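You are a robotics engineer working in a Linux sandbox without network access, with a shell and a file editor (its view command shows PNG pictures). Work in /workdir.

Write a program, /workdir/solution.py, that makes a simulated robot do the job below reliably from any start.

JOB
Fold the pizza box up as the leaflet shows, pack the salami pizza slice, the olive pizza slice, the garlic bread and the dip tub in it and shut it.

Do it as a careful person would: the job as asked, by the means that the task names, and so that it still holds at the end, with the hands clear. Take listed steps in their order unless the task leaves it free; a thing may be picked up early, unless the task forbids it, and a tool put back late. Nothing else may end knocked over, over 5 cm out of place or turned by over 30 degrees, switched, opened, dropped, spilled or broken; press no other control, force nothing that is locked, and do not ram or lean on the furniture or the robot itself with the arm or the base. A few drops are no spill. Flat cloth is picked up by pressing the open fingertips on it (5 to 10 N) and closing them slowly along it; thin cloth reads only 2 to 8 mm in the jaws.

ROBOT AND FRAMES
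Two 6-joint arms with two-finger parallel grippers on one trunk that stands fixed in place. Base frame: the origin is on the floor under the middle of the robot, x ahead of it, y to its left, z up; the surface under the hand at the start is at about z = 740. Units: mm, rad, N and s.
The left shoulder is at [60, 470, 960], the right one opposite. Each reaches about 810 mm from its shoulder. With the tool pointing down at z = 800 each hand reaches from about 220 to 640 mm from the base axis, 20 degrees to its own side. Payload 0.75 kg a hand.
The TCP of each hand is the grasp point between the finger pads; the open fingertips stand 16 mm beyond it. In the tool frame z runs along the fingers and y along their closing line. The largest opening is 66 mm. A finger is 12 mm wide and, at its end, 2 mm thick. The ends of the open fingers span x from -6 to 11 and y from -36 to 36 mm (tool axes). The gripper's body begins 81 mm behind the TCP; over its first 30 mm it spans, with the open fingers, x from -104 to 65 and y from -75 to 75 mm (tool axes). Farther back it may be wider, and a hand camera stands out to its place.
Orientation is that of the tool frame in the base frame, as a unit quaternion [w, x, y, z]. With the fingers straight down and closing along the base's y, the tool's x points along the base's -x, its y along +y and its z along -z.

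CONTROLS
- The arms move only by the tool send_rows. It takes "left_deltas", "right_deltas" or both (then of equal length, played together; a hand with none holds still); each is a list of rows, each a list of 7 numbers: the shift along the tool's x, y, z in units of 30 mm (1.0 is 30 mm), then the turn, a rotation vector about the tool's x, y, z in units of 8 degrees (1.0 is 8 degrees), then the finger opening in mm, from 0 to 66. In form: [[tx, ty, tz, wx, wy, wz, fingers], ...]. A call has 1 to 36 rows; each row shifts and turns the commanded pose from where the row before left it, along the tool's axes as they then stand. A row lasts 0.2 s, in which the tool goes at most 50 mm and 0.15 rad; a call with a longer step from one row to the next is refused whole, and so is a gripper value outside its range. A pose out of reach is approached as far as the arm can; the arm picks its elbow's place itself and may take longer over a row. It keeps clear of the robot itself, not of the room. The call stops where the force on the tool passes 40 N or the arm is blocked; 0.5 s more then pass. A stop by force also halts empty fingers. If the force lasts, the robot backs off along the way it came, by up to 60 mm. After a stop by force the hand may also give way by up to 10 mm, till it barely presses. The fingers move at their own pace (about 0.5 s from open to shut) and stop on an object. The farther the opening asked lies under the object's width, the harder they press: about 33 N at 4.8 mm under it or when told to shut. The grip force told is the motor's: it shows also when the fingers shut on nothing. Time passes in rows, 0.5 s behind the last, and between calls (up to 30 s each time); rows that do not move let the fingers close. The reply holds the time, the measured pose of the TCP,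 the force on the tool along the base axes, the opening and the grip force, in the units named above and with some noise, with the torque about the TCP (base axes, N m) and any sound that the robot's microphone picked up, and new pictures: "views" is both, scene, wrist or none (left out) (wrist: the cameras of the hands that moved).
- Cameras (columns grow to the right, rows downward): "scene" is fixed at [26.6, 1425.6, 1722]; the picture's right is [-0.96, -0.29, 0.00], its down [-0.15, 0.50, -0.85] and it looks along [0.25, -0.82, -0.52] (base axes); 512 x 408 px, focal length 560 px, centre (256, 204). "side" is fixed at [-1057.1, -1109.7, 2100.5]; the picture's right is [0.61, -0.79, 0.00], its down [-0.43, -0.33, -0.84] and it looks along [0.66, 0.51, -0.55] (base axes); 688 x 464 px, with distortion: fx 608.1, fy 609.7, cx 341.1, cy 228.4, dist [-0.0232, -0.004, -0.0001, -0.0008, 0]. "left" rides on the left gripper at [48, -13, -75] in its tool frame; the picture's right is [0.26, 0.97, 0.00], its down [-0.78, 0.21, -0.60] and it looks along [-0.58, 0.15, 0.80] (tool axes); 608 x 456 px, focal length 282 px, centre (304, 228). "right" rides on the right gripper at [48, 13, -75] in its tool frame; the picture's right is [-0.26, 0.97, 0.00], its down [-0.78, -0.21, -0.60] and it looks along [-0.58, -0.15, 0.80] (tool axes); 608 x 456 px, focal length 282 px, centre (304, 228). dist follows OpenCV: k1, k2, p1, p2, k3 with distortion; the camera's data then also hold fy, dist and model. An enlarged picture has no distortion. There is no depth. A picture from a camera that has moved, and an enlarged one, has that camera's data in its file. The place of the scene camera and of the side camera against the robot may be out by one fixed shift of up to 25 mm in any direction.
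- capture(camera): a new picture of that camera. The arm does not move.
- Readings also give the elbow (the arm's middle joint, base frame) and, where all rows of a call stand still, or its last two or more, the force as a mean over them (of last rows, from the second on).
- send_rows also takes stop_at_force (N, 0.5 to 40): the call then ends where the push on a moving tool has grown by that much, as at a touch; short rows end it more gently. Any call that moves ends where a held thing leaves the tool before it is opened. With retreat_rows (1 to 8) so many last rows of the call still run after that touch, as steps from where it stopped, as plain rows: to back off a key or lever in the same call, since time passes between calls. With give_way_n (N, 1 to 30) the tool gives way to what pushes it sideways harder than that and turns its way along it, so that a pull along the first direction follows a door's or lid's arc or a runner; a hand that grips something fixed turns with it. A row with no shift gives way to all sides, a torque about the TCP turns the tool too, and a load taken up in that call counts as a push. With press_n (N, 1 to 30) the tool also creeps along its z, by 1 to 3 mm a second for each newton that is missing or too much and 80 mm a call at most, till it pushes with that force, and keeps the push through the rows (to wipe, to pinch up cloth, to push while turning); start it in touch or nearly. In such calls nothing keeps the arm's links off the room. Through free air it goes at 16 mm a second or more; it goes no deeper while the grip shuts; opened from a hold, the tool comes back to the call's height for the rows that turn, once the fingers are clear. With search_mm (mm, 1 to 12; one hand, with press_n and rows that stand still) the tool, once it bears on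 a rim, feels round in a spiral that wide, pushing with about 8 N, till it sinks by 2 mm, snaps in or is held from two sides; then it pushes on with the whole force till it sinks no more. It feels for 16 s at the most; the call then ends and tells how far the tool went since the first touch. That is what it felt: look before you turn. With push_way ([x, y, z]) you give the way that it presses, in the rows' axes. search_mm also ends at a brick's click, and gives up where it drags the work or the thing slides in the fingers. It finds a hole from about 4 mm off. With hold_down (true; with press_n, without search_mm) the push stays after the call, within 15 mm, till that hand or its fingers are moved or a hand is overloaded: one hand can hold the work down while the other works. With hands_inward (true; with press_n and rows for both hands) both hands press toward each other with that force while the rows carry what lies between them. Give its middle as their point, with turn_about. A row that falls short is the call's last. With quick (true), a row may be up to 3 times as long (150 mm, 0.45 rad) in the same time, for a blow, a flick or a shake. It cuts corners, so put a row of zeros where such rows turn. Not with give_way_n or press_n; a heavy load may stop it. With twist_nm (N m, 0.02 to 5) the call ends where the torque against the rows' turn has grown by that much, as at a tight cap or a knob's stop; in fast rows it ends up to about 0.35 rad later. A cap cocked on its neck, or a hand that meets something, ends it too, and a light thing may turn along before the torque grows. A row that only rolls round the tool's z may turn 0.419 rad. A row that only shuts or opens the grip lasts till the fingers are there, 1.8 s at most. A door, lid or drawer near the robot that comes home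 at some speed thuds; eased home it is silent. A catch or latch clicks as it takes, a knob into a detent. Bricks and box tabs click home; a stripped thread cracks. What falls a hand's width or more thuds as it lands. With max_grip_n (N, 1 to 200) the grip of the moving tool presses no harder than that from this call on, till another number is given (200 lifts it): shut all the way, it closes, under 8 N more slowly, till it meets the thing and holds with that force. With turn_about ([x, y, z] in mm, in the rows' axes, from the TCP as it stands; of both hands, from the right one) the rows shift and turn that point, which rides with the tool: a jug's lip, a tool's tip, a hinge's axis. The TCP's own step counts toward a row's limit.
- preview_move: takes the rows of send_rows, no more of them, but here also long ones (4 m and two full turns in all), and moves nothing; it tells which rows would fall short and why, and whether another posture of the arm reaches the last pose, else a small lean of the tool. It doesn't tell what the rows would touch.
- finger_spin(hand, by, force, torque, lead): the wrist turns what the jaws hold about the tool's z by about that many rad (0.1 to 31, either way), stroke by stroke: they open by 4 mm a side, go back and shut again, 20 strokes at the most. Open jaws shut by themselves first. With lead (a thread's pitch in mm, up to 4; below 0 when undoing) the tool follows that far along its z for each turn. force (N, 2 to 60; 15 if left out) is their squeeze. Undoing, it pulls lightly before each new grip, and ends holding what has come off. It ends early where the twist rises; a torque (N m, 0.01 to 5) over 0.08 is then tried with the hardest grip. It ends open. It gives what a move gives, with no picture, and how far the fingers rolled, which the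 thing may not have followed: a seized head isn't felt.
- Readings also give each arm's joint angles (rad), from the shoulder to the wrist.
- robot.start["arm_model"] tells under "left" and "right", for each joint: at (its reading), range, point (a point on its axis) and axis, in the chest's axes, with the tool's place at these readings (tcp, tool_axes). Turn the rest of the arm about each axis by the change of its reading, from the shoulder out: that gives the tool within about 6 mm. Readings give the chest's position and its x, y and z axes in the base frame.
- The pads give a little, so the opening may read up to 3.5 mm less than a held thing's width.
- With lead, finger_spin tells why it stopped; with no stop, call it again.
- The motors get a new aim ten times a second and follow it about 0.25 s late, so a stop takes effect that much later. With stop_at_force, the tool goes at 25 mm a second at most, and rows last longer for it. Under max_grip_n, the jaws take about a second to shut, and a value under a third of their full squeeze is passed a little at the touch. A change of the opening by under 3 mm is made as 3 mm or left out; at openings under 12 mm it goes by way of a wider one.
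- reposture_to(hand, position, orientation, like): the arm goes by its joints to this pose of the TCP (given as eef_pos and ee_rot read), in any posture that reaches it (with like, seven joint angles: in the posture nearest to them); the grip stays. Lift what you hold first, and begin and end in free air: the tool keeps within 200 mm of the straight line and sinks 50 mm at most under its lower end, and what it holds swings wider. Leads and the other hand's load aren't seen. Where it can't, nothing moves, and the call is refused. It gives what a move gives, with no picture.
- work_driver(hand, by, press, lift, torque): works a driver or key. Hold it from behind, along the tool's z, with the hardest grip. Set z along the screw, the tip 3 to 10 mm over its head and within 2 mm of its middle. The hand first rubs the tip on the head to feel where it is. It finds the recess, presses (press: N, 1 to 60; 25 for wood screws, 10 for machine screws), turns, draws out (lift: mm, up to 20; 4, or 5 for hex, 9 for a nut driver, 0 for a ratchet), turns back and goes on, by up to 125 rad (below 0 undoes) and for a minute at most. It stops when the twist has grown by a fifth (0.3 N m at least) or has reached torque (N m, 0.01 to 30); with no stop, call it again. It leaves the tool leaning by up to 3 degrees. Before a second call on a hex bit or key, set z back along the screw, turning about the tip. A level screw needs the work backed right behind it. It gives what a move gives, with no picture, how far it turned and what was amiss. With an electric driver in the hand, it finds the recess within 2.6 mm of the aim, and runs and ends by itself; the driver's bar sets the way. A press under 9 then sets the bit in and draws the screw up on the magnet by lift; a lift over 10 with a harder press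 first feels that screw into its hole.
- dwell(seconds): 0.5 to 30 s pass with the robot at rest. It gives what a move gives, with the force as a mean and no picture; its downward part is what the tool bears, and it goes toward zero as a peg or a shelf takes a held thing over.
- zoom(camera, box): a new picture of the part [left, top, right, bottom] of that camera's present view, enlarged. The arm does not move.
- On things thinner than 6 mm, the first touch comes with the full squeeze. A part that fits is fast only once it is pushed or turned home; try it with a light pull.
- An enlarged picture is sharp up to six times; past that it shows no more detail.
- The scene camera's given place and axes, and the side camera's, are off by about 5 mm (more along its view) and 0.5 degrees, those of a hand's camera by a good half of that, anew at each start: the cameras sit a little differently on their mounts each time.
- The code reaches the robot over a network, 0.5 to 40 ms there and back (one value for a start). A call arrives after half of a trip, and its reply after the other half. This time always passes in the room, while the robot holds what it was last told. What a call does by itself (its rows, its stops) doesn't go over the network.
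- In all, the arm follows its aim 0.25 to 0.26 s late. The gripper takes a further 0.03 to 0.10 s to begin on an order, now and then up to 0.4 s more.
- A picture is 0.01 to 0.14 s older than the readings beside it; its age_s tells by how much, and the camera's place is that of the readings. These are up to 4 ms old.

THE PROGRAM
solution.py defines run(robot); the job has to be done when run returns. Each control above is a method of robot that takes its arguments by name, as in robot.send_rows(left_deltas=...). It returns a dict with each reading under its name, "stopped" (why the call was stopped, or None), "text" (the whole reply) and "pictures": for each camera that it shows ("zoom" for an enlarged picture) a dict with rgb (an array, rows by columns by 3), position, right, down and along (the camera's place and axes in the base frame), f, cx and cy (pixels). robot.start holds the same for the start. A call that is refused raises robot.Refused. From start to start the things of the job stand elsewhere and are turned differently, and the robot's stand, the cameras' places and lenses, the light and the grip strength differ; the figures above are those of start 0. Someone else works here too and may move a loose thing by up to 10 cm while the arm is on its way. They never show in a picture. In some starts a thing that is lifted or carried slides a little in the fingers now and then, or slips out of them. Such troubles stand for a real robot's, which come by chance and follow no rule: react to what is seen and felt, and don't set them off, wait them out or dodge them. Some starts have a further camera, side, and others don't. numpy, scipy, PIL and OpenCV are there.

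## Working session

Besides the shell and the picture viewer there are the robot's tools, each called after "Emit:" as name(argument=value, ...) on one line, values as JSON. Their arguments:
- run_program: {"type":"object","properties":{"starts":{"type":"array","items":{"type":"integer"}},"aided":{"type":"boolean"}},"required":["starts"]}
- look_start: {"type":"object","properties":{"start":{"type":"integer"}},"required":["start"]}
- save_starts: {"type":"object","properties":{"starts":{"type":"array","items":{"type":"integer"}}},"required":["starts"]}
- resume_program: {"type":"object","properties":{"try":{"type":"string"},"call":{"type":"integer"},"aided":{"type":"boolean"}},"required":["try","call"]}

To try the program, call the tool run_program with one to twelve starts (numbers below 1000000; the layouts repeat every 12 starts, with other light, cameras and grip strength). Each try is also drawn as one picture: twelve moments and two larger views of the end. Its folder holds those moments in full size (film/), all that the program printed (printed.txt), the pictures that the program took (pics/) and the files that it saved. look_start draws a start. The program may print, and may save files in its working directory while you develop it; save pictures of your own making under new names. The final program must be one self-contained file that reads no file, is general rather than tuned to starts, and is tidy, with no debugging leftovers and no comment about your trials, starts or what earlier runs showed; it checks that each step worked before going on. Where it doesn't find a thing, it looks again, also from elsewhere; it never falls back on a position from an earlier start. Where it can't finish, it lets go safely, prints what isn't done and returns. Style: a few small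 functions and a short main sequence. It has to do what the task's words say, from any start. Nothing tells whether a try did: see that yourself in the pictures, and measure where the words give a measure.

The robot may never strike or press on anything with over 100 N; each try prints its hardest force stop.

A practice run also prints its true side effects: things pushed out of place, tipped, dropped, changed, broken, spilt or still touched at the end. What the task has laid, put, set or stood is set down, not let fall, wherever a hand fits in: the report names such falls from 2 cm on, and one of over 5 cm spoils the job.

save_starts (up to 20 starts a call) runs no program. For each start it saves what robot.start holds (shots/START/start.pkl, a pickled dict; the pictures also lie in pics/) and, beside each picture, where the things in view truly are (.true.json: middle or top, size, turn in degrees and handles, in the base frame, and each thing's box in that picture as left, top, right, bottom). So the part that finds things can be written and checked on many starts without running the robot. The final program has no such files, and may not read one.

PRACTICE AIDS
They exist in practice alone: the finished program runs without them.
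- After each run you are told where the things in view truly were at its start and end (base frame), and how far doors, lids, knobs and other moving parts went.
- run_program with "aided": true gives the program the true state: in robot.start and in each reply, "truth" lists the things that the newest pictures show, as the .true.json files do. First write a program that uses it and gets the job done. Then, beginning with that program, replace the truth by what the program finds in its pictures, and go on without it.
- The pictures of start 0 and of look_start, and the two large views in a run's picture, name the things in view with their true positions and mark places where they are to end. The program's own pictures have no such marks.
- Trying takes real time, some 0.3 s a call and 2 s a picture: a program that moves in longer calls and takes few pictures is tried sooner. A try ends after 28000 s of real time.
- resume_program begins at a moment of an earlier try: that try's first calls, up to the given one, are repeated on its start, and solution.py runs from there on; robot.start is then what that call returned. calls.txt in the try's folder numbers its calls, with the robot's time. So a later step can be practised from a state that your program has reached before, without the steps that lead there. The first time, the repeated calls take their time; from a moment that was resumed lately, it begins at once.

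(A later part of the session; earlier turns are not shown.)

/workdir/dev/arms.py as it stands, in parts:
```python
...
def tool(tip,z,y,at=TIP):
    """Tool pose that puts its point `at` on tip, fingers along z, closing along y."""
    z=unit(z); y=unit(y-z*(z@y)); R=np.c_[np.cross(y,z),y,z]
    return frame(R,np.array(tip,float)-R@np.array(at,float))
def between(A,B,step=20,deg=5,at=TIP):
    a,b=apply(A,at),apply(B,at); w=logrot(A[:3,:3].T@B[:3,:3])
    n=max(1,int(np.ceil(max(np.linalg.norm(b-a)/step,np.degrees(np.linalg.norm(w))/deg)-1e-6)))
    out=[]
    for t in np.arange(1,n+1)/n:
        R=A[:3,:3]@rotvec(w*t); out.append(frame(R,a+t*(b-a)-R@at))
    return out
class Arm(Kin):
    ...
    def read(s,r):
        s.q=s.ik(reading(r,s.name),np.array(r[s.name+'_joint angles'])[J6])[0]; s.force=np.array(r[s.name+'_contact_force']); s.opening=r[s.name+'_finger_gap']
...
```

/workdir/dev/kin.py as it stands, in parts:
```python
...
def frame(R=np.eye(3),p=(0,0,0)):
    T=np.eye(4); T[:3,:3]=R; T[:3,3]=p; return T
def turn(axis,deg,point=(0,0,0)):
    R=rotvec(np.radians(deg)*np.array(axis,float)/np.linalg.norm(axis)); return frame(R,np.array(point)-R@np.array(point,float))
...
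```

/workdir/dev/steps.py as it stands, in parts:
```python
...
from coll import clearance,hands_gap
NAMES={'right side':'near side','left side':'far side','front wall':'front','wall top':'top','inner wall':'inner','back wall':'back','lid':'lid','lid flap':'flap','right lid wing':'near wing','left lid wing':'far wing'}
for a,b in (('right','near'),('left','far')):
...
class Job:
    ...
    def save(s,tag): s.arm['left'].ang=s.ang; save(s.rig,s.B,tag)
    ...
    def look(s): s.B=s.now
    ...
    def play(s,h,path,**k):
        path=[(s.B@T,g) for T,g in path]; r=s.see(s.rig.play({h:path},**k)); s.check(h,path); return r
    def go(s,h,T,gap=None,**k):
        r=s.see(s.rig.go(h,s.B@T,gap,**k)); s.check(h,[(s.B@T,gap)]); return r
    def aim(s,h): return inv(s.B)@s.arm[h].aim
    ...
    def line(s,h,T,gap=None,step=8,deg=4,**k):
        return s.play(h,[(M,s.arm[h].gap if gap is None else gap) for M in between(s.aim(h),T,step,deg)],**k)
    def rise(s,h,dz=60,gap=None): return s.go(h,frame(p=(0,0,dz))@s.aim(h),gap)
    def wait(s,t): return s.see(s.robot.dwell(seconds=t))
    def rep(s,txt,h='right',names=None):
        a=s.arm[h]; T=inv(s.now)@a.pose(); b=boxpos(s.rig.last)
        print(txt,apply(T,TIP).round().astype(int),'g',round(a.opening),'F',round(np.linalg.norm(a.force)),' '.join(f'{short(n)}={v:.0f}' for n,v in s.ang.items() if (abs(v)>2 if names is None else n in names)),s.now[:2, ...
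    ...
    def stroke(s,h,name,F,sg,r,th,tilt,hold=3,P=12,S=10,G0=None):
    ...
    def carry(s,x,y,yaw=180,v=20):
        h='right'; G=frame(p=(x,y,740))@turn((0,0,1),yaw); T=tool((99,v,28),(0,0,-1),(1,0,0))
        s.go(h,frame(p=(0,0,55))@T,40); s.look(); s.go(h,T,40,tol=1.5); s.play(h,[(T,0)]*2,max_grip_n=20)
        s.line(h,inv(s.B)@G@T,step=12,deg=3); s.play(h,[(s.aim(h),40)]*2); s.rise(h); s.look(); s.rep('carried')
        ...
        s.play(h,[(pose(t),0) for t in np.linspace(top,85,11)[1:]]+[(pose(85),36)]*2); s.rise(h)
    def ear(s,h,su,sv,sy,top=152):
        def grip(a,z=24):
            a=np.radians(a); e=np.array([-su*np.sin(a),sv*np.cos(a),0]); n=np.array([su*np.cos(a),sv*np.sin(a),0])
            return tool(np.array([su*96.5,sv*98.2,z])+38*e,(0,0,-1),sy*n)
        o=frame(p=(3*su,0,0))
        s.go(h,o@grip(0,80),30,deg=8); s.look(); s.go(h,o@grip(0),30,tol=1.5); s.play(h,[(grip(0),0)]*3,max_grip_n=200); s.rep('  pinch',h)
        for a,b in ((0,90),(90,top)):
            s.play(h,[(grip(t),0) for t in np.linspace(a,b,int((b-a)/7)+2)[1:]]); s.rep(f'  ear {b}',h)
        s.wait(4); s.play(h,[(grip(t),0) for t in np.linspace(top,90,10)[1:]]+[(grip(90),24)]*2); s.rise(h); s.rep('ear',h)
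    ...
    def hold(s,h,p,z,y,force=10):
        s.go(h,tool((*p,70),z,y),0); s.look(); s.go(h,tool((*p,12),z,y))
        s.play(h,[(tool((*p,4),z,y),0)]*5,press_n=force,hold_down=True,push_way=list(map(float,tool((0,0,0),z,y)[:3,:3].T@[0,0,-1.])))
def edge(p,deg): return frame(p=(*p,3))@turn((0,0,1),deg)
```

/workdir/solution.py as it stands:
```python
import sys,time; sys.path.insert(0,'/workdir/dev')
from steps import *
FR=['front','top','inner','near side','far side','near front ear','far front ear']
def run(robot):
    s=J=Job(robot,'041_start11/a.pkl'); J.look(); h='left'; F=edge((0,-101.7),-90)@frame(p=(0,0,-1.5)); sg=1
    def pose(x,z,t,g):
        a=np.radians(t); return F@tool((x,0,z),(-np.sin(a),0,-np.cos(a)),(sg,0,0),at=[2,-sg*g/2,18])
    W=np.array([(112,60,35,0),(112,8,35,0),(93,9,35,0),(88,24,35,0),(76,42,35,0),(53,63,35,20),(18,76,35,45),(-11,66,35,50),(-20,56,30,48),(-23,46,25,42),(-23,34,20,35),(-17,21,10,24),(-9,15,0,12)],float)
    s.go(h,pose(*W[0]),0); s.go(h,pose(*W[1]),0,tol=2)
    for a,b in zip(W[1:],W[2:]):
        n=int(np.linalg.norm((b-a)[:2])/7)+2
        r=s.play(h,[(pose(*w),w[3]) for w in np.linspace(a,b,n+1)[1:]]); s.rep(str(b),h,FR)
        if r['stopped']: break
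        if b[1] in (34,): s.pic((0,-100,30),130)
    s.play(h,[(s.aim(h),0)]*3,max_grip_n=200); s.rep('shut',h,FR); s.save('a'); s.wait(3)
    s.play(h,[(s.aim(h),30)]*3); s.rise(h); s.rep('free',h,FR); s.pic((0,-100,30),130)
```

View /workdir/tmp/a.png

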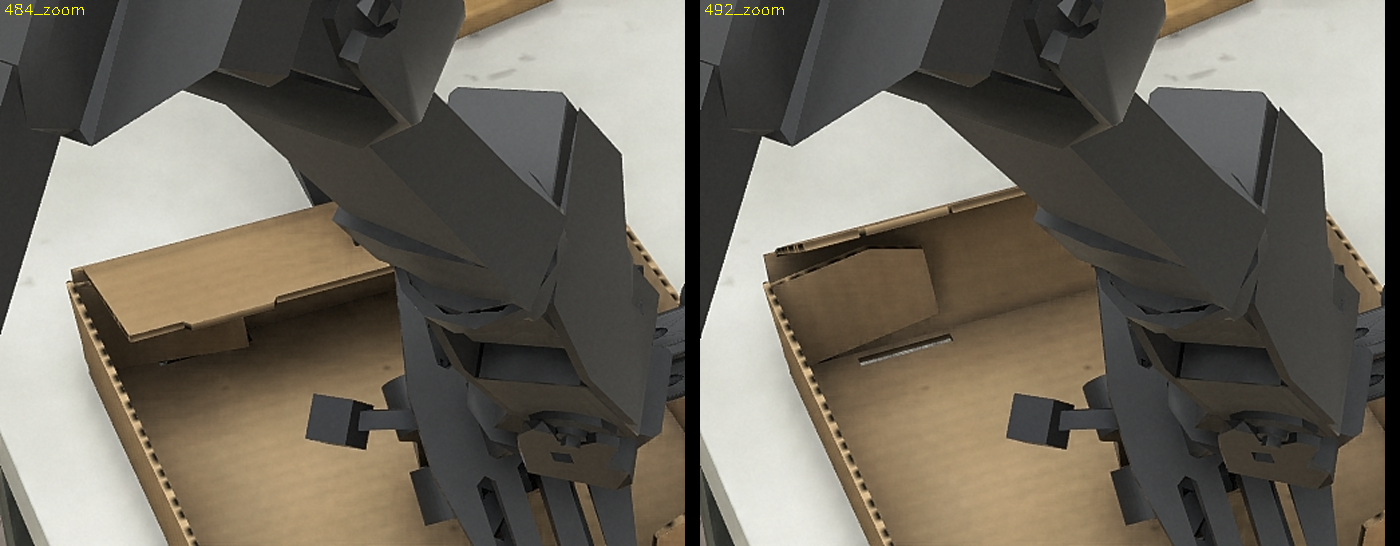

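```bash
cd /workdir
python3 - <<'E'
import re
s=open('dev/steps.py').read()
s=s.replace("    def ear(s,h","""    def crease(s,h,name,F,sg,r,top=152,hold=4):
        r=r-14
        def pose(th,t,g,up=0):
            a,t=np.radians(th),np.radians(t); p=(r*np.cos(a)+1.5*np.sin(a),0,r*np.sin(a)-1.5*np.cos(a)-1.5+up)
            return F@tool(p,(np.sin(t),0,-np.cos(t)),(sg,0,0),at=[2,sg*g/2,18])
        s.go(h,pose(90,0,3,40),40); s.look(); s.go(h,pose(90,0,3),tol=2)
        s.play(h,[(pose(90,0,3),0)]*3,max_grip_n=200)
        s.play(h,[(pose(a,a-90,3),0) for a in np.linspace(90,132,11)[1:]]); s.rep('  turned',h,[name])
        s.play(h,[(pose(132,42,12),12),(pose(132,42,18),18)]+[(pose(a,t,18),18) for a,t in np.linspace((132,42),(top,25),9)[1:]]); s.wait(hold); s.rep('  top',h,[name])
        s.play(h,[(pose(a,t,18),18) for a,t in np.linspace((top,25),(90,0),12)[1:]]+[(pose(90,0,3),36)]*2); s.rise(h); s.rep('crease',h,[name])
    def ear(s,h""")
open('dev/steps.py','w').write(s)
E
cat runs/036_start11/solution.py; tail -30 runs/036_start11/printed.txt; tail -5 runs/035_start11/printed.txt
```

```text
import sys,time; sys.path.insert(0,'/workdir/dev')
from steps import *
def run(robot):
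    s=J=Job(robot,'035_start11/a.pkl'); J.look()
    s.carry(355,-180)
    s.fold('right','far side',edge((-96.5,0),180),-1,48.3)
    s.hold('left',(-65,-190),(0,.9,-1),(1,0,0),12); s.rep('hold','left')
    for sv in (1,-1): s.ear('right',1,sv,-sv)
    s.rise('left'); s.hold('left',(30,-190),(0,.9,-1),(1,0,0),12); s.rep('hold','left')
    for sv in (1,-1): s.ear('right',-1,sv,-sv)
    s.rise('left'); s.save('a'); s.go('right',tool((60,200,150),(0,0,-1),(1,0,0))); s.pic((0,0,0),220)
carried [99 18 88] g 40 F 9 ns=83 fs=78 [ 357 -181] 180 
  pinch [-96  -2   9] g 2 F 19 ns=83 fs=90 [ 361 -181] 180 
  top [-94  -5   9] g 2 F 7 ns=83 fs=136 fbe=-2 ffe=-2 [ 356 -182] 179 
far side [-95  -1  65] g 36 F 8 ns=83 fs=80 [ 359 -182] 181 
hold [ -64 -188    1] g 0 F 21 ns=83 fs=80 [ 361 -186] 180 
  pinch [ 97 135  24] g 2 F 11 ns=89 fs=80 [ 362 -187] 180 
  ear 90 [58 96 24] g 2 F 8 ns=90 nbe=90 fs=80 [ 362 -187] 180 
  ear 152 [79 62 24] g 2 F 15 ns=89 nbe=151 fs=80 [ 363 -188] 180 
ear [59 97 83] g 24 F 9 ns=83 nbe=87 fs=80 [ 362 -188] 180 
  pinch [  97 -136   25] g 2 F 12 ns=89 nbe=87 fs=80 [ 361 -187] 179 
  ear 90 [  61 -100   23] g 2 F 17 ns=90 nbe=87 nfe=89 fs=80 [ 360 -187] 179 
  ear 152 [ 80 -69  24] g 2 F 21 ns=87 nbe=87 nfe=148 fs=80 [ 362 -188] 179 
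ear [  62 -100   80] g 24 F 8 ns=83 nbe=87 nfe=86 fs=80 [ 363 -189] 180 
hold [  31 -189    4] g 0 F 23 ns=83 nbe=87 nfe=86 fs=80 [ 365 -190] 180 
  pinch [-96 136  23] g 2 F 15 ns=83 nbe=87 nfe=86 fs=89 [ 366 -191] 180 
  ear 90 [-57  97  25] g 2 F 13 ns=83 nbe=87 nfe=86 fs=90 fbe=90 [ 366 -192] 180 
  ear 152 [-76  65  24] g 2 F 16 ns=83 nbe=87 nfe=86 fs=88 fbe=149 [ 366 -192] 180 
ear [-57  98  82] g 24 F 8 ns=83 nbe=87 nfe=86 fs=81 fbe=86 [ 367 -192] 180 
  pinch [ -96 -135   22] g 2 F 26 ns=83 nbe=87 nfe=86 fs=89 fbe=86 [ 367 -192] 180 TILT1
  ear 90 [-59 -98  22] g 2 F 23 ns=83 nbe=87 nfe=86 fs=92 fbe=86 ffe=91 [ 367 -193] 180 
  ear 152 [-78 -69  25] g 3 F 17 ns=83 nbe=87 nfe=86 fs=86 fbe=86 ffe=147 [ 365 -194] 180 
ear [-57 -97  75] g 24 F 8 ns=83 nbe=87 nfe=86 fs=81 fbe=86 ffe=85 [ 365 -195] 179 
== saved a at call 350
   >> ["right hand out of reach, approached as far as the arm can: row 1 (row 1: the arm would meet the robot's body; short by 25.0 mm and 0.035 rad)"]
   >> ["right hand out of reach, approached as far as the arm can: row 1 (row 1: the arm would meet the robot's body; short by 8.0 mm and 0.07 rad)"]
   >> ["right hand out of reach, approached as far as the arm can: row 2 (row 2: the arm would meet the robot's body; short by 0.0 mm and 0.0 rad)"]
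   38 0/38/0
near wing [113 262 175] g 66 F 9 ns=87 nbe=3 fs=77 fw=11 [ 282 -113] 176 
```

```bash
cd /workdir; cat > solution.py <<'E'
import sys,time; sys.path.insert(0,'/workdir/dev')
from steps import *
def run(robot):
    s=J=Job(robot,'035_start11/a.pkl'); J.look()
    s.carry(360,-180)
    s.crease('right','far side',edge((-96.5,0),180),-1,48.3)
    s.crease('right','near side',edge((96.5,0),0),1,48.3)
    s.save('a')
E
```

```text
(no output)
```

Emit:
resume_program(try="035_start11", call=287, aided=true)

```text
start 11: the program ran to its end; ended at 1006 s after 27 calls; force stops 0; side effects: none; picture: runs/043_start11/film.png
truly, at the start (base frame, mm): pizza box middle [463.0, -104.0, 741.0], turned 176.0 degrees; salami pizza slice middle [687.0, 292.0, 762.0], turned -165.0 degrees; pizza box inside top [463.0, -106.0, 743.0], turned 176.0 degrees; olive pizza slice middle [599.0, 254.0, 762.0], turned 10.0 degrees; garlic bread middle [508.0, 243.0, 761.0], turned 108.0 degrees; dip tub middle [431.0, 227.0, 763.0], turned 102.0 degrees; pizza board middle [569.0, 257.0, 746.0], turned 102.0 degrees; pizza box right side middle [342.0, -97.0, 741.0], turned to 0.0 degrees (shut 90.0, open 0.0); pizza box right front ear middle [350.0, 30.0, 741.0], turned to -0.0 degrees (shut 90.0, open 0.0); pizza box right back ear middle [335.0, -222.0, 741.0], turned to 0.0 degrees (shut 90.0, open 0.0); pizza box front wall middle [470.0, 21.0, 741.0], turned to -0.0 degrees (shut 90.0, open 0.0); pizza box wall top middle [472.0, 49.0, 741.0], turned to 0.0 degrees (shut 90.0, open 0.0); pizza box inner wall middle [474.0, 75.0, 741.0], turned to 0.0 degrees (shut 90.0, open 0.0); pizza box back wall middle [455.0, -230.0, 741.0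], turned to -0.0 degrees (shut 90.0, open 0.0); pizza box right lid wing middle [336.0, -346.0, 741.0], turned to 0.0 degrees (shut 90.0, open 0.0); pizza box left side middle [583.0, -112.0, 741.0], turned to 0.0 degrees (shut 90.0, open 0.0)
truly, at the end (base frame, mm): pizza box middle [359.0, -185.0, 741.0], turned 180.0 degrees; salami pizza slice middle [687.0, 292.0, 762.0], turned -165.0 degrees; pizza box inside top [359.0, -186.0, 743.0], turned 180.0 degrees; olive pizza slice middle [599.0, 254.0, 762.0], turned 10.0 degrees; garlic bread middle [508.0, 243.0, 761.0], turned 108.0 degrees; dip tub middle [431.0, 227.0, 763.0], turned 102.0 degrees; pizza box right side middle [258.0, -184.0, 765.0], turned to 78.9 degrees (shut 90.0, open 0.0); pizza box right back ear middle [256.0, -309.0, 765.0], turned to -1.3 degrees (shut 90.0, open 0.0); pizza box right front ear middle [258.0, -57.0, 765.0], turned to -1.3 degrees (shut 90.0, open 0.0); pizza box back wall middle [358.0, -311.0, 741.0], turned to -0.0 degrees (shut 90.0, open 0.0); pizza box front wall middle [360.0, -59.0, 742.0], turned to 0.0 degrees (shut 90.0, open 0.0); pizza box wall top middle [360.0, -32.0, 742.0], turned to -0.0 degrees (shut 90.0, open 0.0); pizza box left side middle [463.0, -185.0, 764.0], turned to 72.0 degrees (shut 90.0, open 0.0); pizza box inner wall middle [360.0, -5.0, 742.0], turned to 0.0 degrees (shut 90.0, open 0.0); pizza box left back ear middle [462.0, -311.0, 764.0], turned to 0.0 degrees (shut 90.0, open 0.0); pizza box right lid wing middle [247.0, -434.0, 742.0], turned to 0.2 degrees (shut 90.0, open 0.0)
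truly, parts that move: pizza box right side turns from 90 (shut) to 0 (open) degrees: 0 at the start, 0 to 135.7 on the way, 78.9 at the end; pizza box right front ear turns from 90 (shut) to 0 (open) degrees: -0 at the start, -1.8 to -0 on the way, -1.3 at the end; pizza box right back ear turns from 90 (shut) to 0 (open) degrees: 0 at the start, -1.9 to 0 on the way, -1.3 at the end; pizza box front wall turns from 90 (shut) to 0 (open) degrees: -0 at the start, -0 to 0.1 on the way, 0 at the end; pizza box wall top turns from 90 (shut) to 0 (open) degrees: 0 at the start, 0 to 0 on the way, -0 at the end; pizza box inner wall turns from 90 (shut) to 0 (open) degrees: 0 at the start, 0 to 0 on the way, 0 at the end; pizza box back wall turns from 90 (shut) to 0 (open) degrees: -0 at the start, -0.3 to 0.1 on the way, -0 at the end; pizza box right lid wing turns from 90 (shut) to 0 (open) degrees: 0 at the start, 0 to 0.2 on the way, 0.2 at the end
carried [98 17 87] g 40 F 10 ns=83 fs=78 [ 362 -182] 180 
  turned [-76  -4  31] g 2 F 6 fs=130 [ 361 -183] 179 
  top [-104   -2   21] g 18 F 8 fs=85 [ 320 -187] 183 
crease [-123   -2   93] g 36 F 8 fs=72 [ 335 -184] 181 
  turned [74  1 30] g 2 F 16 ns=131 [ 339 -182] 181 
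  top [71  1 18] g 20 F 10 ns=136 [ 346 -183] 180 
crease [121   2  96] g 36 F 9 ns=79 [ 359 -185] 180 
== saved a at call 314
```

```bash
cd /workdir
python3 - <<'E'
s=open('dev/steps.py').read()
s=s.replace("    def ear(s,h","""    def sweep(s,h,name,F,sg,r,top=152,lean=0,out=12,load=7,g=34,hold=4):
        z=turn((0,1,0),out)[:3,:3]@turn((1,0,0),lean)[:3,:3]@[0,0,-1.]; y=turn((0,1,0),out)[:3,:3]@[sg,0,0.]
        lo=7 if (np.cross(y,z)[2]<0) else -3
        pose=lambda x,up:F@tool((x,0,up-1.5),z,y,at=[lo if lean else 2,sg*g/2,18])
        arc=lambda R,a,dz=0:pose(R*np.cos(np.radians(a)),R*np.sin(np.radians(a))+dz)
        s.go(h,pose(r+8,60),g); s.look(); s.go(h,pose(r+8,7),tol=1.5,step=12)
        s.play(h,[(pose(r+8,-1.5),g)]*4,press_n=2,hold_down=False) if 0 else s.play(h,[(pose(r+8,u),g) for u in (4,1,-2,-4,-4)]); s.rep('  down',h,[name])
        s.play(h,[(pose(x,-4),g) for x in np.linspace(r+8,r-load,7)[1:]],ramp=1e9); s.rep('  load',h,[name])
        for a,b in ((0,20),(20,45)):
            s.play(h,[(arc(r-load,t,-2),g) for t in np.linspace(a,b,9)[1:]]); s.rep(f'  {b}',h,[name])
        R=r-14
        s.play(h,[(arc(w,t),g) for w,t in np.linspace((r-load,45),(R,90),8)[1:]]); s.rep('  90',h,[name])
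        s.play(h,[(arc(R,t),g) for t in np.linspace(90,top,10)[1:]]); s.wait(hold); s.rep('  top',h,[name])
        s.play(h,[(arc(R,t),g) for t in np.linspace(top,75,10)[1:]]); s.rise(h); s.rep(name,h,[name])
    def drag(s,x,y):
        h='right'; T=tool((0,0,3),(0,0,-1),(1,0,0)); d=s.B[:3,:3].T@(np.array([x,y,740])-s.B[:3,3])
        s.go(h,frame(p=(0,0,12))@T,40); s.play(h,[(T,40)]*4,press_n=5)
        s.line(h,frame(p=d)@T,press_n=5); s.rise(h); s.look(); s.rep('dragged')
    def ear(s,h""")
open('dev/steps.py','w').write(s)
E
cat > solution.py <<'E'
import sys,time; sys.path.insert(0,'/workdir/dev')
from steps import *
def run(robot):
    s=J=Job(robot,'011_start11/cal.pkl'); J.look()
    s.go('left',tool((0,-300,160),(0,.3,-1),(0,-1,0)))
    s.drag(385,-130)
    s.go('right',tool((60,120,120),(0,0,-1),(1,0,0)))
    s.hold('left',(30,-25),(0,.85,-1),(-1,0,0),14); s.rep('hold','left'); s.save('h')
    s.sweep('right','near side',edge((96.5,50),0),1,48.3)
    s.rise('left');s.go('right',tool((-60,120,120),(0,0,-1),(1,0,0)))
    s.hold('left',(-30,-25),(0,.85,-1),(-1,0,0),14); s.rep('hold','left')
    s.sweep('right','far side',edge((-96.5,50),180),-1,48.3,lean=20)
    s.save('a')
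E
ls runs/011_start11; python3 - <<'E'
import sys; sys.path.insert(0,'/workdir/dev')
from steps import *
print(turn((0,1,0),12)[:3,:3]@turn((1,0,0),20)[:3,:3]@[0,0,-1.]*100)
E
```

```text
a.pkl
b.pkl
cal.pkl
calls.txt
film
film.png
log.pkl
pics
printed.txt
solution.py
[-19.5  34.2 -91.9]
```

Emit:
resume_program(try="011_start11", call=7, aided=true)

```text
start 11: the program ran to its end; ended at 97 s after 38 calls; force stops 1, the hardest at 40 N; side effects: pizza box is still touched; picture: runs/044_start11/film.png
truly, at the start (base frame, mm): pizza box middle [463.0, -104.0, 741.0], turned 176.0 degrees; salami pizza slice middle [687.0, 292.0, 762.0], turned -165.0 degrees; pizza box inside top [463.0, -106.0, 743.0], turned 176.0 degrees; olive pizza slice middle [599.0, 254.0, 762.0], turned 10.0 degrees; garlic bread middle [508.0, 243.0, 761.0], turned 108.0 degrees; dip tub middle [431.0, 227.0, 763.0], turned 102.0 degrees; pizza board middle [569.0, 257.0, 746.0], turned 102.0 degrees; pizza box right side middle [342.0, -97.0, 741.0], turned to 0.0 degrees (shut 90.0, open 0.0); pizza box right front ear middle [350.0, 30.0, 741.0], turned to -0.0 degrees (shut 90.0, open 0.0); pizza box right back ear middle [335.0, -222.0, 741.0], turned to 0.0 degrees (shut 90.0, open 0.0); pizza box front wall middle [470.0, 21.0, 741.0], turned to -0.0 degrees (shut 90.0, open 0.0); pizza box wall top middle [472.0, 49.0, 741.0], turned to 0.0 degrees (shut 90.0, open 0.0); pizza box inner wall middle [474.0, 75.0, 741.0], turned to 0.0 degrees (shut 90.0, open 0.0); pizza box back wall middle [455.0, -230.0, 741.0], turned to -0.0 degrees (shut 90.0, open 0.0); pizza box right lid wing middle [336.0, -346.0, 741.0], turned to 0.0 degrees (shut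 90.0, open 0.0); pizza box left side middle [583.0, -112.0, 741.0], turned to 0.0 degrees (shut 90.0, open 0.0)
truly, at the end (base frame, mm): pizza box middle [421.0, -132.0, 741.0], turned 179.0 degrees; salami pizza slice middle [687.0, 292.0, 762.0], turned -165.0 degrees; pizza box inside top [421.0, -133.0, 743.0], turned 179.0 degrees; olive pizza slice middle [599.0, 254.0, 762.0], turned 10.0 degrees; garlic bread middle [508.0, 243.0, 761.0], turned 108.0 degrees; dip tub middle [431.0, 227.0, 763.0], turned 102.0 degrees; pizza box left side middle [542.0, -134.0, 742.0], turned to 0.1 degrees (shut 90.0, open 0.0); pizza box front wall middle [424.0, -6.0, 742.0], turned to 0.3 degrees (shut 90.0, open 0.0); pizza box wall top middle [424.0, 22.0, 742.0], turned to -0.0 degrees (shut 90.0, open 0.0); pizza box left front ear middle [544.0, -6.0, 742.0], turned to 0.0 degrees (shut 90.0, open 0.0); pizza box left back ear middle [539.0, -259.0, 742.0], turned to 0.1 degrees (shut 90.0, open 0.0); pizza box inner wall middle [425.0, 49.0, 742.0], turned to -0.0 degrees (shut 90.0, open 0.0); pizza box right side middle [301.0, -129.0, 742.0], turned to 0.3 degrees (shut 90.0, open 0.0); pizza box back wall middle [419.0, -257.0, 741.0], turned to 0.0 degrees (shut 90.0, open 0.0); pizza box right front ear middle [303.0, -2.0, 742.0], turned to -0.0 degrees (shut 90.0, open 0.0); pizza box right back ear middle [298.0, -254.0, 742.0], turned to 0.2 degrees (shut 90.0, open 0.0)
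truly, parts that move: pizza box right side turns from 90 (shut) to 0 (open) degrees: 0 at the start, 0 to 0.3 on the way, 0.3 at the end; pizza box right front ear turns from 90 (shut) to 0 (open) degrees: -0 at the start, -0 to -0 on the way, -0 at the end; pizza box right back ear turns from 90 (shut) to 0 (open) degrees: 0 at the start, 0 to 0.2 on the way, 0.2 at the end; pizza box front wall turns from 90 (shut) to 0 (open) degrees: -0 at the start, -0 to 0.4 on the way, 0.3 at the end; pizza box wall top turns from 90 (shut) to 0 (open) degrees: 0 at the start, 0 to 0 on the way, -0 at the end; pizza box inner wall turns from 90 (shut) to 0 (open) degrees: 0 at the start, 0 to 0 on the way, -0 at the end; pizza box back wall turns from 90 (shut) to 0 (open) degrees: -0 at the start, -0 to -0 on the way, 0 at the end; pizza box right lid wing turns from 90 (shut) to 0 (open) degrees: 0 at the start, 0 to 0.1 on the way, 0 at the end
dragged [24 13 41] g 40 F 8  [ 410 -118] 179 
   !! hands 18
hold [ 30 -24   4] g 0 F 20  [ 416 -124] 179 
== saved h at call 16
  down [136  50   6] g 34 F 17 ns=0 [ 416 -125] 179 
   >> ['stopped in row 6 (right hand): the force on the tool passed its limit at 40 N (the readings are from after the stop); the commanded pose is now the measured one']
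  load [133  48   7] g 37 F 6 ns=0 [ 417 -126] 179 
  20 [126  50  15] g 34 F 10 ns=0 [ 419 -126] 180 
  45 [116  50  30] g 34 F 9 ns=0 [ 419 -126] 180 
  90 [88 50 38] g 34 F 13 ns=0 [ 419 -126] 180 
   !! hands 1
  top [57 49 19] g 34 F 13 ns=0 [ 419 -126] 180 
near side [96 49 95] g 34 F 10 ns=0 [ 419 -126] 180 
   !! hands 18
hold [-31 -23   2] g 0 F 27  [ 421 -129] 180 
  down [-140   43   11] g 34 F 29 fs=0 [ 422 -130] 180 
  load [-131   46    8] g 35 F 29 fs=0 [ 422 -130] 180 
  20 [-121   43   19] g 34 F 27 fs=0 [ 421 -131] 179 
  45 [-113   42   36] g 34 F 27 fs=0 [ 421 -131] 179 
  90 [-84  43  43] g 34 F 24 fs=0 [ 421 -131] 179 
   !! hands 9
  top [-53  43  25] g 34 F 18 fs=0 [ 421 -131] 179 
far side [-91  43 102] g 34 F 7 fs=0 [ 421 -132] 179 
== saved a at call 45
```

```bash
cd /workdir; python3 - <<'E'
s=open('dev/steps.py').read()
a=s.index("        s.play(h,[(pose(r+8,-1.5),g)]*4"); b=s.index("        R=r-14\n")
s=s[:a]+"""        way=list(map(float,pose(0,0)[:3,:3].T@[0,0,-1.]))
        s.play(h,[(pose(r+8,0),g)]*4,press_n=P,push_way=way); s.rep('  down',h,[name])
        s.play(h,[(pose(x,0),g) for x in np.linspace(r+8,r-load,7)[1:]],press_n=P,push_way=way); s.rep('  load',h,[name])
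        for a,b in ((0,10),(10,20),(20,32),(32,45)):
            s.play(h,[(arc(r-load,t),g) for t in np.linspace(a,b,6)[1:]]); s.rep(f'  {b}',h,[name])
        if s.ang[name]<15: s.rise(h); return
"""+s[b:]
s=s.replace("g=34,hold=4):","g=34,hold=4,P=2):")
open('dev/steps.py','w').write(s)
E
cat > solution.py <<'E'
import sys,time; sys.path.insert(0,'/workdir/dev')
from steps import *
def run(robot):
    s=J=Job(robot,'044_start11/h.pkl'); J.look()
    for out,load in ((12,10),(8,16)):
        s.sweep('right','near side',edge((96.5,60),0),1,48.3,out=out,load=load,lean=0)
        if s.ang['near side']>60: break
    s.save('a')
E
```

```text
(no output)
```

Emit:
resume_program(try="044_start11", call=16, aided=true)

```text
start 11: the program ran to its end; ended at 69 s after 18 calls; force stops 0; side effects: pizza box is still touched; picture: runs/045_start11/film.png
truly, at the start (base frame, mm): pizza box middle [463.0, -104.0, 741.0], turned 176.0 degrees; salami pizza slice middle [687.0, 292.0, 762.0], turned -165.0 degrees; pizza box inside top [463.0, -106.0, 743.0], turned 176.0 degrees; olive pizza slice middle [599.0, 254.0, 762.0], turned 10.0 degrees; garlic bread middle [508.0, 243.0, 761.0], turned 108.0 degrees; dip tub middle [431.0, 227.0, 763.0], turned 102.0 degrees; pizza board middle [569.0, 257.0, 746.0], turned 102.0 degrees; pizza box right side middle [342.0, -97.0, 741.0], turned to 0.0 degrees (shut 90.0, open 0.0); pizza box right front ear middle [350.0, 30.0, 741.0], turned to -0.0 degrees (shut 90.0, open 0.0); pizza box right back ear middle [335.0, -222.0, 741.0], turned to 0.0 degrees (shut 90.0, open 0.0); pizza box front wall middle [470.0, 21.0, 741.0], turned to -0.0 degrees (shut 90.0, open 0.0); pizza box wall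 top middle [472.0, 49.0, 741.0], turned to 0.0 degrees (shut 90.0, open 0.0); pizza box inner wall middle [474.0, 75.0, 741.0], turned to 0.0 degrees (shut 90.0, open 0.0); pizza box back wall middle [455.0, -230.0, 741.0], turned to -0.0 degrees (shut 90.0, open 0.0); pizza box right lid wing middle [336.0, -346.0, 741.0], turned to 0.0 degrees (shut 90.0, open 0.0); pizza box left side middle [583.0, -112.0, 741.0], turned to 0.0 degrees (shut 90.0, open 0.0)
truly, at the end (base frame, mm): pizza box middle [429.0, -124.0, 741.0], turned -178.0 degrees; salami pizza slice middle [687.0, 292.0, 762.0], turned -165.0 degrees; pizza box inside top [429.0, -126.0, 743.0], turned -178.0 degrees; olive pizza slice middle [599.0, 254.0, 762.0], turned 10.0 degrees; garlic bread middle [508.0, 243.0, 761.0], turned 108.0 degrees; dip tub middle [431.0, 227.0, 763.0], turned 102.0 degrees; pizza box front wall middle [424.0, 2.0, 742.0], turned to 0.2 degrees (shut 90.0, open 0.0); pizza box right side middle [309.0, -129.0, 742.0], turned to 0.4 degrees (shut 90.0, open 0.0); pizza box right back ear middle [314.0, -254.0, 742.0], turned to 0.2 degrees (shut 90.0, open 0.0); pizza box wall top middle [423.0, 29.0, 742.0], turned to -0.0 degrees (shut 90.0, open 0.0); pizza box right front ear middle [303.0, -2.0, 742.0], turned to 0.0 degrees (shut 90.0, open 0.0); pizza box inner wall middle [421.0, 56.0, 742.0], turned to -0.0 degrees (shut 90.0, open 0.0); pizza box left side middle [550.0, -119.0, 742.0], turned to 0.1 degrees (shut 90.0, open 0.0); pizza box back wall middle [435.0, -249.0, 741.0], turned to 0.0 degrees (shut 90.0, open 0.0); pizza box left front ear middle [544.0, 9.0, 742.0], turned to 0.0 degrees (shut 90.0, open 0.0); pizza box right lid wing middle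 [329.0, -378.0, 742.0], turned to 0.0 degrees (shut 90.0, open 0.0)
truly, parts that move: pizza box right side turns from 90 (shut) to 0 (open) degrees: 0 at the start, 0 to 5.5 on the way, 0.4 at the end; pizza box right front ear turns from 90 (shut) to 0 (open) degrees: -0 at the start, -0 to -0 on the way, 0 at the end; pizza box right back ear turns from 90 (shut) to 0 (open) degrees: 0 at the start, 0 to 0.2 on the way, 0.2 at the end; pizza box front wall turns from 90 (shut) to 0 (open) degrees: -0 at the start, -0 to 0.4 on the way, 0.2 at the end; pizza box wall top turns from 90 (shut) to 0 (open) degrees: 0 at the start, 0 to 0 on the way, -0 at the end; pizza box inner wall turns from 90 (shut) to 0 (open) degrees: 0 at the start, 0 to 0 on the way, -0 at the end; pizza box back wall turns from 90 (shut) to 0 (open) degrees: -0 at the start, -0 to -0 on the way, 0 at the end; pizza box right lid wing turns from 90 (shut) to 0 (open) degrees: 0 at the start, 0 to 0.1 on the way, 0 at the end
  down [137  60   5] g 34 F 14 ns=0 [ 416 -125] 179 
  load [127  58   5] g 36 F 27 ns=0 [ 417 -126] 179 
  10 [127  58   7] g 35 F 12 ns=2 [ 420 -125] 180 
  20 [123  57  16] g 34 F 10 ns=1 [ 421 -125] 180 
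  32 [120  58  23] g 34 F 10 ns=1 [ 421 -126] 180 
  45 [115  57  30] g 34 F 10 ns=1 [ 421 -126] 180 
  down [137  61   4] g 34 F 14 ns=1 [ 421 -126] 180 
  load [126  59   4] g 37 F 27 ns=0 [ 425 -125] 181 
  10 [126  59   6] g 36 F 12 ns=2 [ 428 -124] 182 
  20 [127  59   9] g 36 F 14 ns=6 [ 429 -124] 182 
  32 [118  58  20] g 34 F 10 ns=0 [ 429 -124] 182 
  45 [114  58  25] g 34 F 10 ns=0 [ 429 -124] 182 
== saved a at call 34
```

```bash
cd /workdir
python3 - <<'E'
s=open('dev/steps.py').read()
a=s.index("    def sweep("); b=s.index("    def drag(")
s=s[:a]+"""    def sweep(s,h,name,F,sg,r,th,top=152,lean=0,out=8,load=8,g=30,hold=4):
        z=turn((0,1,0),out)[:3,:3]@turn((1,0,0),lean)[:3,:3]@[0,0,-1.]; y=turn((0,1,0),out)[:3,:3]@[sg,0,0.]
        pose=lambda x,up:F@tool((x,0,up-1.5),z,y,at=[2,sg*g/2,18])
        arc=lambda R,a,dx=0,dz=0:pose(R*np.cos(np.radians(a))+dx,max(2.5,R*np.sin(np.radians(a))+dz))
        s.go(h,arc(r,th,12,50),g); s.look(); s.go(h,arc(r,th,12,-13),tol=1.5,step=12)
        s.line(h,arc(r,th,-load,-13),step=4); s.rep('  load',h,[name])
        for a,b in ((th,(th+90)/2),((th+90)/2,90)):
            s.play(h,[(arc(r,t,-load*min(1,(90-t)/40),-13),g) for t in np.linspace(a,b,9)[1:]]); s.rep(f'  {b:.0f}',h,[name])
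            if s.ang[name]<th+8: s.rise(h); return
        R=r-13
        s.play(h,[(arc(R,t),g) for t in np.linspace(90,top,10)[1:]]); s.wait(hold); s.rep('  top',h,[name])
        s.play(h,[(arc(R,t),g) for t in np.linspace(top,75,10)[1:]]); s.rise(h); s.rep(name,h,[name])
"""+s[b:]
open('dev/steps.py','w').write(s)
E
cat > solution.py <<'E'
import sys,time; sys.path.insert(0,'/workdir/dev')
from steps import *
def run(robot):
    s=J=Job(robot,'044_start11/h.pkl'); J.look()
    n='near side'; F=edge((96.5,60),0)
    for i in range(5):
        s.stroke('right',n,F,1,48.3,s.ang[n],48); s.rep('stroke')
        if s.ang[n]>9: s.sweep('right',n,F,1,48.3,s.ang[n],lean=-15)
        if s.ang[n]>60: break
    s.rise('left'); s.save('a')
    s.carry(360,-170)
    s.hold('left',(-30,-40),(0,.85,-1),(-1,0,0),14); s.rep('hold','left'); s.save('b')
    n='far side'; F=edge((-96.5,60),180)
    for i in range(5):
        s.stroke('right',n,F,-1,48.3,s.ang.get(n,0),48); s.rep('stroke')
        if s.ang[n]>9: s.sweep('right',n,F,-1,48.3,s.ang[n],lean=15)
        if s.ang[n]>60: break
    s.rise('left'); s.save('c')
E
```

```text
(no output)
```

Emit:
resume_program(try="044_start11", call=16, aided=true)

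```text
start 11: the program ran to its end; ended at 253 s after 130 calls; force stops 7, the hardest at 40 N; side effects: none; picture: runs/046_start11/film.png
truly, at the start (base frame, mm): pizza box middle [463.0, -104.0, 741.0], turned 176.0 degrees; salami pizza slice middle [687.0, 292.0, 762.0], turned -165.0 degrees; pizza box inside top [463.0, -106.0, 743.0], turned 176.0 degrees; olive pizza slice middle [599.0, 254.0, 762.0], turned 10.0 degrees; garlic bread middle [508.0, 243.0, 761.0], turned 108.0 degrees; dip tub middle [431.0, 227.0, 763.0], turned 102.0 degrees; pizza board middle [569.0, 257.0, 746.0], turned 102.0 degrees; pizza box right side middle [342.0, -97.0, 741.0], turned to 0.0 degrees (shut 90.0, open 0.0); pizza box right front ear middle [350.0, 30.0, 741.0], turned to -0.0 degrees (shut 90.0, open 0.0); pizza box right back ear middle [335.0, -222.0, 741.0], turned to 0.0 degrees (shut 90.0, open 0.0); pizza box front wall middle [470.0, 21.0, 741.0], turned to -0.0 degrees (shut 90.0, open 0.0); pizza box wall top middle [472.0, 49.0, 741.0], turned to 0.0 degrees (shut 90.0, open 0.0); pizza box inner wall middle [474.0, 75.0, 741.0], turned to 0.0 degrees (shut 90.0, open 0.0); pizza box back wall middle [455.0, -230.0, 741.0], turned to -0.0 degrees (shut 90.0, open 0.0); pizza box right lid wing middle [336.0, -346.0, 741.0], turned to 0.0 degrees (shut 90.0, open 0.0); pizza box left side middle [583.0, -112.0, 741.0], turned to 0.0 degrees (shut 90.0, open 0.0)
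truly, at the end (base frame, mm): pizza box middle [590.0, -152.0, 741.0], turned 168.0 degrees; salami pizza slice middle [687.0, 292.0, 762.0], turned -165.0 degrees; pizza box inside top [589.0, -154.0, 743.0], turned 168.0 degrees; olive pizza slice middle [599.0, 254.0, 762.0], turned 10.0 degrees; garlic bread middle [508.0, 243.0, 761.0], turned 108.0 degrees; dip tub middle [431.0, 227.0, 763.0], turned 102.0 degrees; pizza box left back ear middle [680.0, -300.0, 742.0], turned to 0.1 degrees (shut 90.0, open 0.0); pizza box left side middle [707.0, -178.0, 742.0], turned to 0.1 degrees (shut 90.0, open 0.0); pizza box right front ear middle [502.0, -2.0, 753.0], turned to 0.0 degrees (shut 90.0, open 0.0); pizza box back wall middle [563.0, -275.0, 741.0], turned to 0.0 degrees (shut 90.0, open 0.0); pizza box front wall middle [616.0, -29.0, 742.0], turned to 0.0 degrees (shut 90.0, open 0.0); pizza box wall top middle [622.0, -2.0, 742.0], turned to -0.1 degrees (shut 90.0, open 0.0); pizza box inner wall middle [628.0, 24.0, 742.0], turned to -0.0 degrees (shut 90.0, open 0.0); pizza box right side middle [475.0, -127.0, 753.0], turned to 28.9 degrees (shut 90.0, open 0.0); pizza box left lid wing middle [644.0, -420.0, 742.0], turned to 0.1 degrees (shut 90.0, open 0.0); pizza box lid middle [537.0, -393.0, 741.0], turned to 0.0 degrees (shut 90.0, open 0.0)
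truly, parts that move: pizza box right side turns from 90 (shut) to 0 (open) degrees: 0 at the start, 0 to 56 on the way, 28.9 at the end; pizza box right front ear turns from 90 (shut) to 0 (open) degrees: -0 at the start, -0 to 0.3 on the way, 0 at the end; pizza box right back ear turns from 90 (shut) to 0 (open) degrees: 0 at the start, 0 to 0.3 on the way, 0.2 at the end; pizza box front wall turns from 90 (shut) to 0 (open) degrees: -0 at the start, -0 to 0.7 on the way, 0 at the end; pizza box wall top turns from 90 (shut) to 0 (open) degrees: 0 at the start, -0.1 to 0 on the way, -0.1 at the end; pizza box inner wall turns from 90 (shut) to 0 (open) degrees: 0 at the start, 0 to 0 on the way, -0 at the end; pizza box back wall turns from 90 (shut) to 0 (open) degrees: -0 at the start, -0 to 0.2 on the way, 0 at the end; pizza box right lid wing turns from 90 (shut) to 0 (open) degrees: 0 at the start, 0 to 0.1 on the way, 0 at the end

   63 22/62/10 12/44/0
   !! hands 2
   !! hands 3
stroke [131  73  61] g 66 F 29 ns=12 [ 496 -127] 177 
   >> ['stopped in row 3 (right hand): the force on the tool passed its limit at 40 N (the readings are from after the stop); the commanded pose is now the measured one']
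   !! hands 2
   !! hands 3
  load [130  59   7] g 30 F 12 ns=9 [ 502 -128] 177 
   !! hands 3
  51 [122  59  26] g 30 F 9 ns=10 [ 509 -129] 177 
   !! hands 2
   !! hands 2
   !! hands 2
   !! hands 2
   !! hands 2
   63 22/61/8 36/54/6 42/44/10 56/44/9
stroke [126  61  79] g 66 F 20 ns=28 [ 521 -131] 177 
   !! hands 4
   !! hands 3
  load [125  60  16] g 30 F 13 ns=25 [ 530 -132] 176 
   !! hands 3
  59 [123  61  31] g 30 F 9 ns=26 [ 542 -133] 176 
   !! hands 3
== saved a at call 89
   !! hands 1
   >> ['stopped in row 3 (right hand): the force on the tool passed its limit at 40 N (the readings are from after the stop) (hand on the other arm); the commanded pose is now the measured one']
   !! hands 2
   >> ['stopped in row 2 (right hand): the force on the tool passed its limit at 40 N (the readings are from after the stop) (hand on the other arm); the commanded pose is now the measured one']
   !! hands 1
   >> ['right hand out of reach, approached as far as the arm can: row 1 (row 1: the arm would meet the other arm; short by 9.0 mm and 0.017 rad)']
carried [116  -1  92] g 40 F 8 ns=26 [ 542 -133] 176 
   !! out of reach left 39.6 [488.3 -94.2 807.3]
hold [  47 -108  147] g 0 F 27 ns=29 [ 597 -152] 168 
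== saved b at call 100
   !! out of reach right 62.0 [ 615.7 -226.5  809.6]
   >> ['right hand out of reach, approached as far as the arm can: row 18 (row 18: joint 2 at its end (1 is at the shoulder); short by 16.0 mm and 0.017 rad)']
   >> ['right hand out of reach, approached as far as the arm can: row 9 (row 9: joint 2 at its end (1 is at the shoulder); short by 0.0 mm and 0.0 rad)']
   !! hands 8
   46 0/46/0
stroke [-74  87  83] g 66 F 34 ns=29 [ 597 -152] 168 
   !! hands 8
   45 0/45/0
stroke [-73  86  59] g 66 F 35 ns=29 [ 597 -152] 168 
   !! hands 8
   43 0/43/0
stroke [-67  88  45] g 66 F 35 ns=29 [ 597 -152] 168 
   !! hands 8
   46 0/46/0
stroke [-74  86  24] g 66 F 14 ns=29 [ 590 -152] 168 
   >> ['right hand out of reach, approached as far as the arm can: row 10 (row 10: joint 2 at its end (1 is at the shoulder); short by 16.0 mm and 0.017 rad)']
   !! hands 2
   45 0/45/0
   !! hands 17
stroke [-82  83 104] g 66 F 33 ns=29 [ 590 -152] 168 
== saved c at call 146
```

```bash
cd /workdir
python3 - <<'E'
s=open('dev/steps.py').read()
a=s.index("    def crease("); b=s.index("    def drag(")
s=s[:a]+"""    def crease(s,h,name,F,sg,r,th,top=150,hold=4,tilt=56):
        r=r*np.sin(np.radians(th))-13
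        def pose(th,t,up=0):
            a,t=np.radians(th),np.radians(t)
            return F@tool((r*np.cos(a),0,r*np.sin(a)-1.5+up),(np.sin(t),0,-np.cos(t)),(sg,0,0),at=[2,0,18])
        x=frame(p=F[:3,0]*40*np.cos(np.radians(th)))
        s.go(h,x@pose(90,0,40),40); s.look(); s.go(h,x@pose(90,0),tol=2)
        s.play(h,[(M,0) for M in between(s.aim(h),pose(90,0),4)]+[(pose(90,0),0)]*2,max_grip_n=200)
        s.play(h,[(pose(a,a-90),0) for a in np.linspace(90,90+tilt,15)[1:]]); s.rep('  turned',h,[name])
        s.play(h,[(pose(a,tilt),0) for a in np.linspace(90+tilt,top,4)[1:]]); s.wait(hold); s.rep('  top',h,[name])
        s.play(h,[(pose(a,min(tilt,a-90)),0) for a in np.linspace(top,90,13)[1:]]+[(pose(90,0),36)]*2); s.rise(h); s.rep('crease',h,[name])
"""+s[b:]
open('dev/steps.py','w').write(s)
E
cat > solution.py <<'E'
import sys,time; sys.path.insert(0,'/workdir/dev')
from steps import *
def run(robot):
    s=J=Job(robot,'035_start11/a.pkl'); J.look()
    s.carry(370,-180)
    for n,F,sg in (('far side',edge((-96.5,0),180),-1),('near side',edge((96.5,0),0),1)):
        for top in (150,156):
            s.crease('right',n,F,sg,48.3,s.ang[n],top)
            if s.ang[n]>88: break
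    s.save('a')
E
```

```text
(no output)
```

Emit:
resume_program(try="035_start11", call=287, aided=true)

```text
start 11: the program ran to its end; ended at 1040 s after 43 calls; force stops 0; side effects: none; picture: runs/047_start11/film.png
truly, at the start (base frame, mm): pizza box middle [463.0, -104.0, 741.0], turned 176.0 degrees; salami pizza slice middle [687.0, 292.0, 762.0], turned -165.0 degrees; pizza box inside top [463.0, -106.0, 743.0], turned 176.0 degrees; olive pizza slice middle [599.0, 254.0, 762.0], turned 10.0 degrees; garlic bread middle [508.0, 243.0, 761.0], turned 108.0 degrees; dip tub middle [431.0, 227.0, 763.0], turned 102.0 degrees; pizza board middle [569.0, 257.0, 746.0], turned 102.0 degrees; pizza box right side middle [342.0, -97.0, 741.0], turned to 0.0 degrees (shut 90.0, open 0.0); pizza box right front ear middle [350.0, 30.0, 741.0], turned to -0.0 degrees (shut 90.0, open 0.0); pizza box right back ear middle [335.0, -222.0, 741.0], turned to 0.0 degrees (shut 90.0, open 0.0); pizza box front wall middle [470.0, 21.0, 741.0], turned to -0.0 degrees (shut 90.0, open 0.0); pizza box wall top middle [472.0, 49.0, 741.0], turned to 0.0 degrees (shut 90.0, open 0.0); pizza box inner wall middle [474.0, 75.0, 741.0], turned to 0.0 degrees (shut 90.0, open 0.0); pizza box back wall middle [455.0, -230.0, 741.0], turned to -0.0 degrees (shut 90.0, open 0.0); pizza box right lid wing middle [336.0, -346.0, 741.0], turned to 0.0 degrees (shut 90.0, open 0.0); pizza box left side middle [583.0, -112.0, 741.0], turned to 0.0 degrees (shut 90.0, open 0.0)
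truly, at the end (base frame, mm): pizza box middle [382.0, -180.0, 741.0], turned -179.0 degrees; salami pizza slice middle [687.0, 292.0, 762.0], turned -165.0 degrees; pizza box inside top [382.0, -182.0, 743.0], turned -179.0 degrees; olive pizza slice middle [599.0, 254.0, 762.0], turned 10.0 degrees; garlic bread middle [508.0, 243.0, 761.0], turned 108.0 degrees; dip tub middle [431.0, 227.0, 763.0], turned 102.0 degrees; pizza box right side middle [283.0, -182.0, 766.0], turned to 86.0 degrees (shut 90.0, open 0.0); pizza box right back ear middle [282.0, -307.0, 765.0], turned to -6.7 degrees (shut 90.0, open 0.0); pizza box right front ear middle [278.0, -55.0, 765.0], turned to -6.4 degrees (shut 90.0, open 0.0); pizza box back wall middle [384.0, -306.0, 741.0], turned to -0.0 degrees (shut 90.0, open 0.0); pizza box front wall middle [379.0, -55.0, 742.0], turned to 0.1 degrees (shut 90.0, open 0.0); pizza box wall top middle [379.0, -27.0, 742.0], turned to -0.0 degrees (shut 90.0, open 0.0); pizza box left side middle [480.0, -179.0, 766.0], turned to 85.1 degrees (shut 90.0, open 0.0); pizza box inner wall middle [378.0, 0.0, 742.0], turned to 0.0 degrees (shut 90.0, open 0.0); pizza box left back ear middle [485.0, -304.0, 765.0], turned to -5.2 degrees (shut 90.0, open 0.0); pizza box left front ear middle [480.0, -51.0, 765.0], turned to -4.8 degrees (shut 90.0, open 0.0)
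truly, parts that move: pizza box right side turns from 90 (shut) to 0 (open) degrees: 0 at the start, 0 to 144.5 on the way, 86 at the end; pizza box right front ear turns from 90 (shut) to 0 (open) degrees: -0 at the start, -18.9 to -0 on the way, -6.4 at the end; pizza box right back ear turns from 90 (shut) to 0 (open) degrees: 0 at the start, -19.3 to 0 on the way, -6.7 at the end; pizza box front wall turns from 90 (shut) to 0 (open) degrees: -0 at the start, -0 to 0.6 on the way, 0.1 at the end; pizza box wall top turns from 90 (shut) to 0 (open) degrees: 0 at the start, 0 to 0 on the way, -0 at the end; pizza box inner wall turns from 90 (shut) to 0 (open) degrees: 0 at the start, 0 to 0 on the way, 0 at the end; pizza box back wall turns from 90 (shut) to 0 (open) degrees: -0 at the start, -0.5 to 0.5 on the way, -0 at the end; pizza box right lid wing turns from 90 (shut) to 0 (open) degrees: 0 at the start, 0 to 0.2 on the way, 0.1 at the end
carried [98 19 85] g 40 F 9 ns=83 fs=78 [ 370 -182] 179 
  turned [-72  -4  28] g 3 F 9 fs=138 [ 369 -183] 178 
  top [-72  -4  27] g 3 F 9 fs=141 [ 369 -183] 178 
crease [-94  -2  94] g 36 F 8 fs=84 [ 372 -182] 179 
  turned [-71  -4  29] g 3 F 10 fs=139 [ 371 -184] 179 
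   !! close right 6 ('rail', 'base')
  top [-70  -4  28] g 3 F 13 fs=144 [ 371 -184] 179 
crease [-94  -2  92] g 36 F 8 fs=85 [ 373 -184] 180 
  turned [71  1 27] g 3 F 22 ns=139 [ 378 -181] 181 
  top [70  1 26] g 2 F 24 ns=143 [ 378 -181] 181 
crease [99  1 98] g 36 F 8 ns=85 [ 376 -183] 181 
  turned [72  3 26] g 3 F 20 ns=140 [ 385 -178] 181 
   !! close right 6 ('rail', 'base')
  top [70  4 25] g 2 F 26 ns=144 [ 386 -177] 181 
crease [99  3 99] g 36 F 8 ns=86 [ 382 -180] 181 
== saved a at call 330
```

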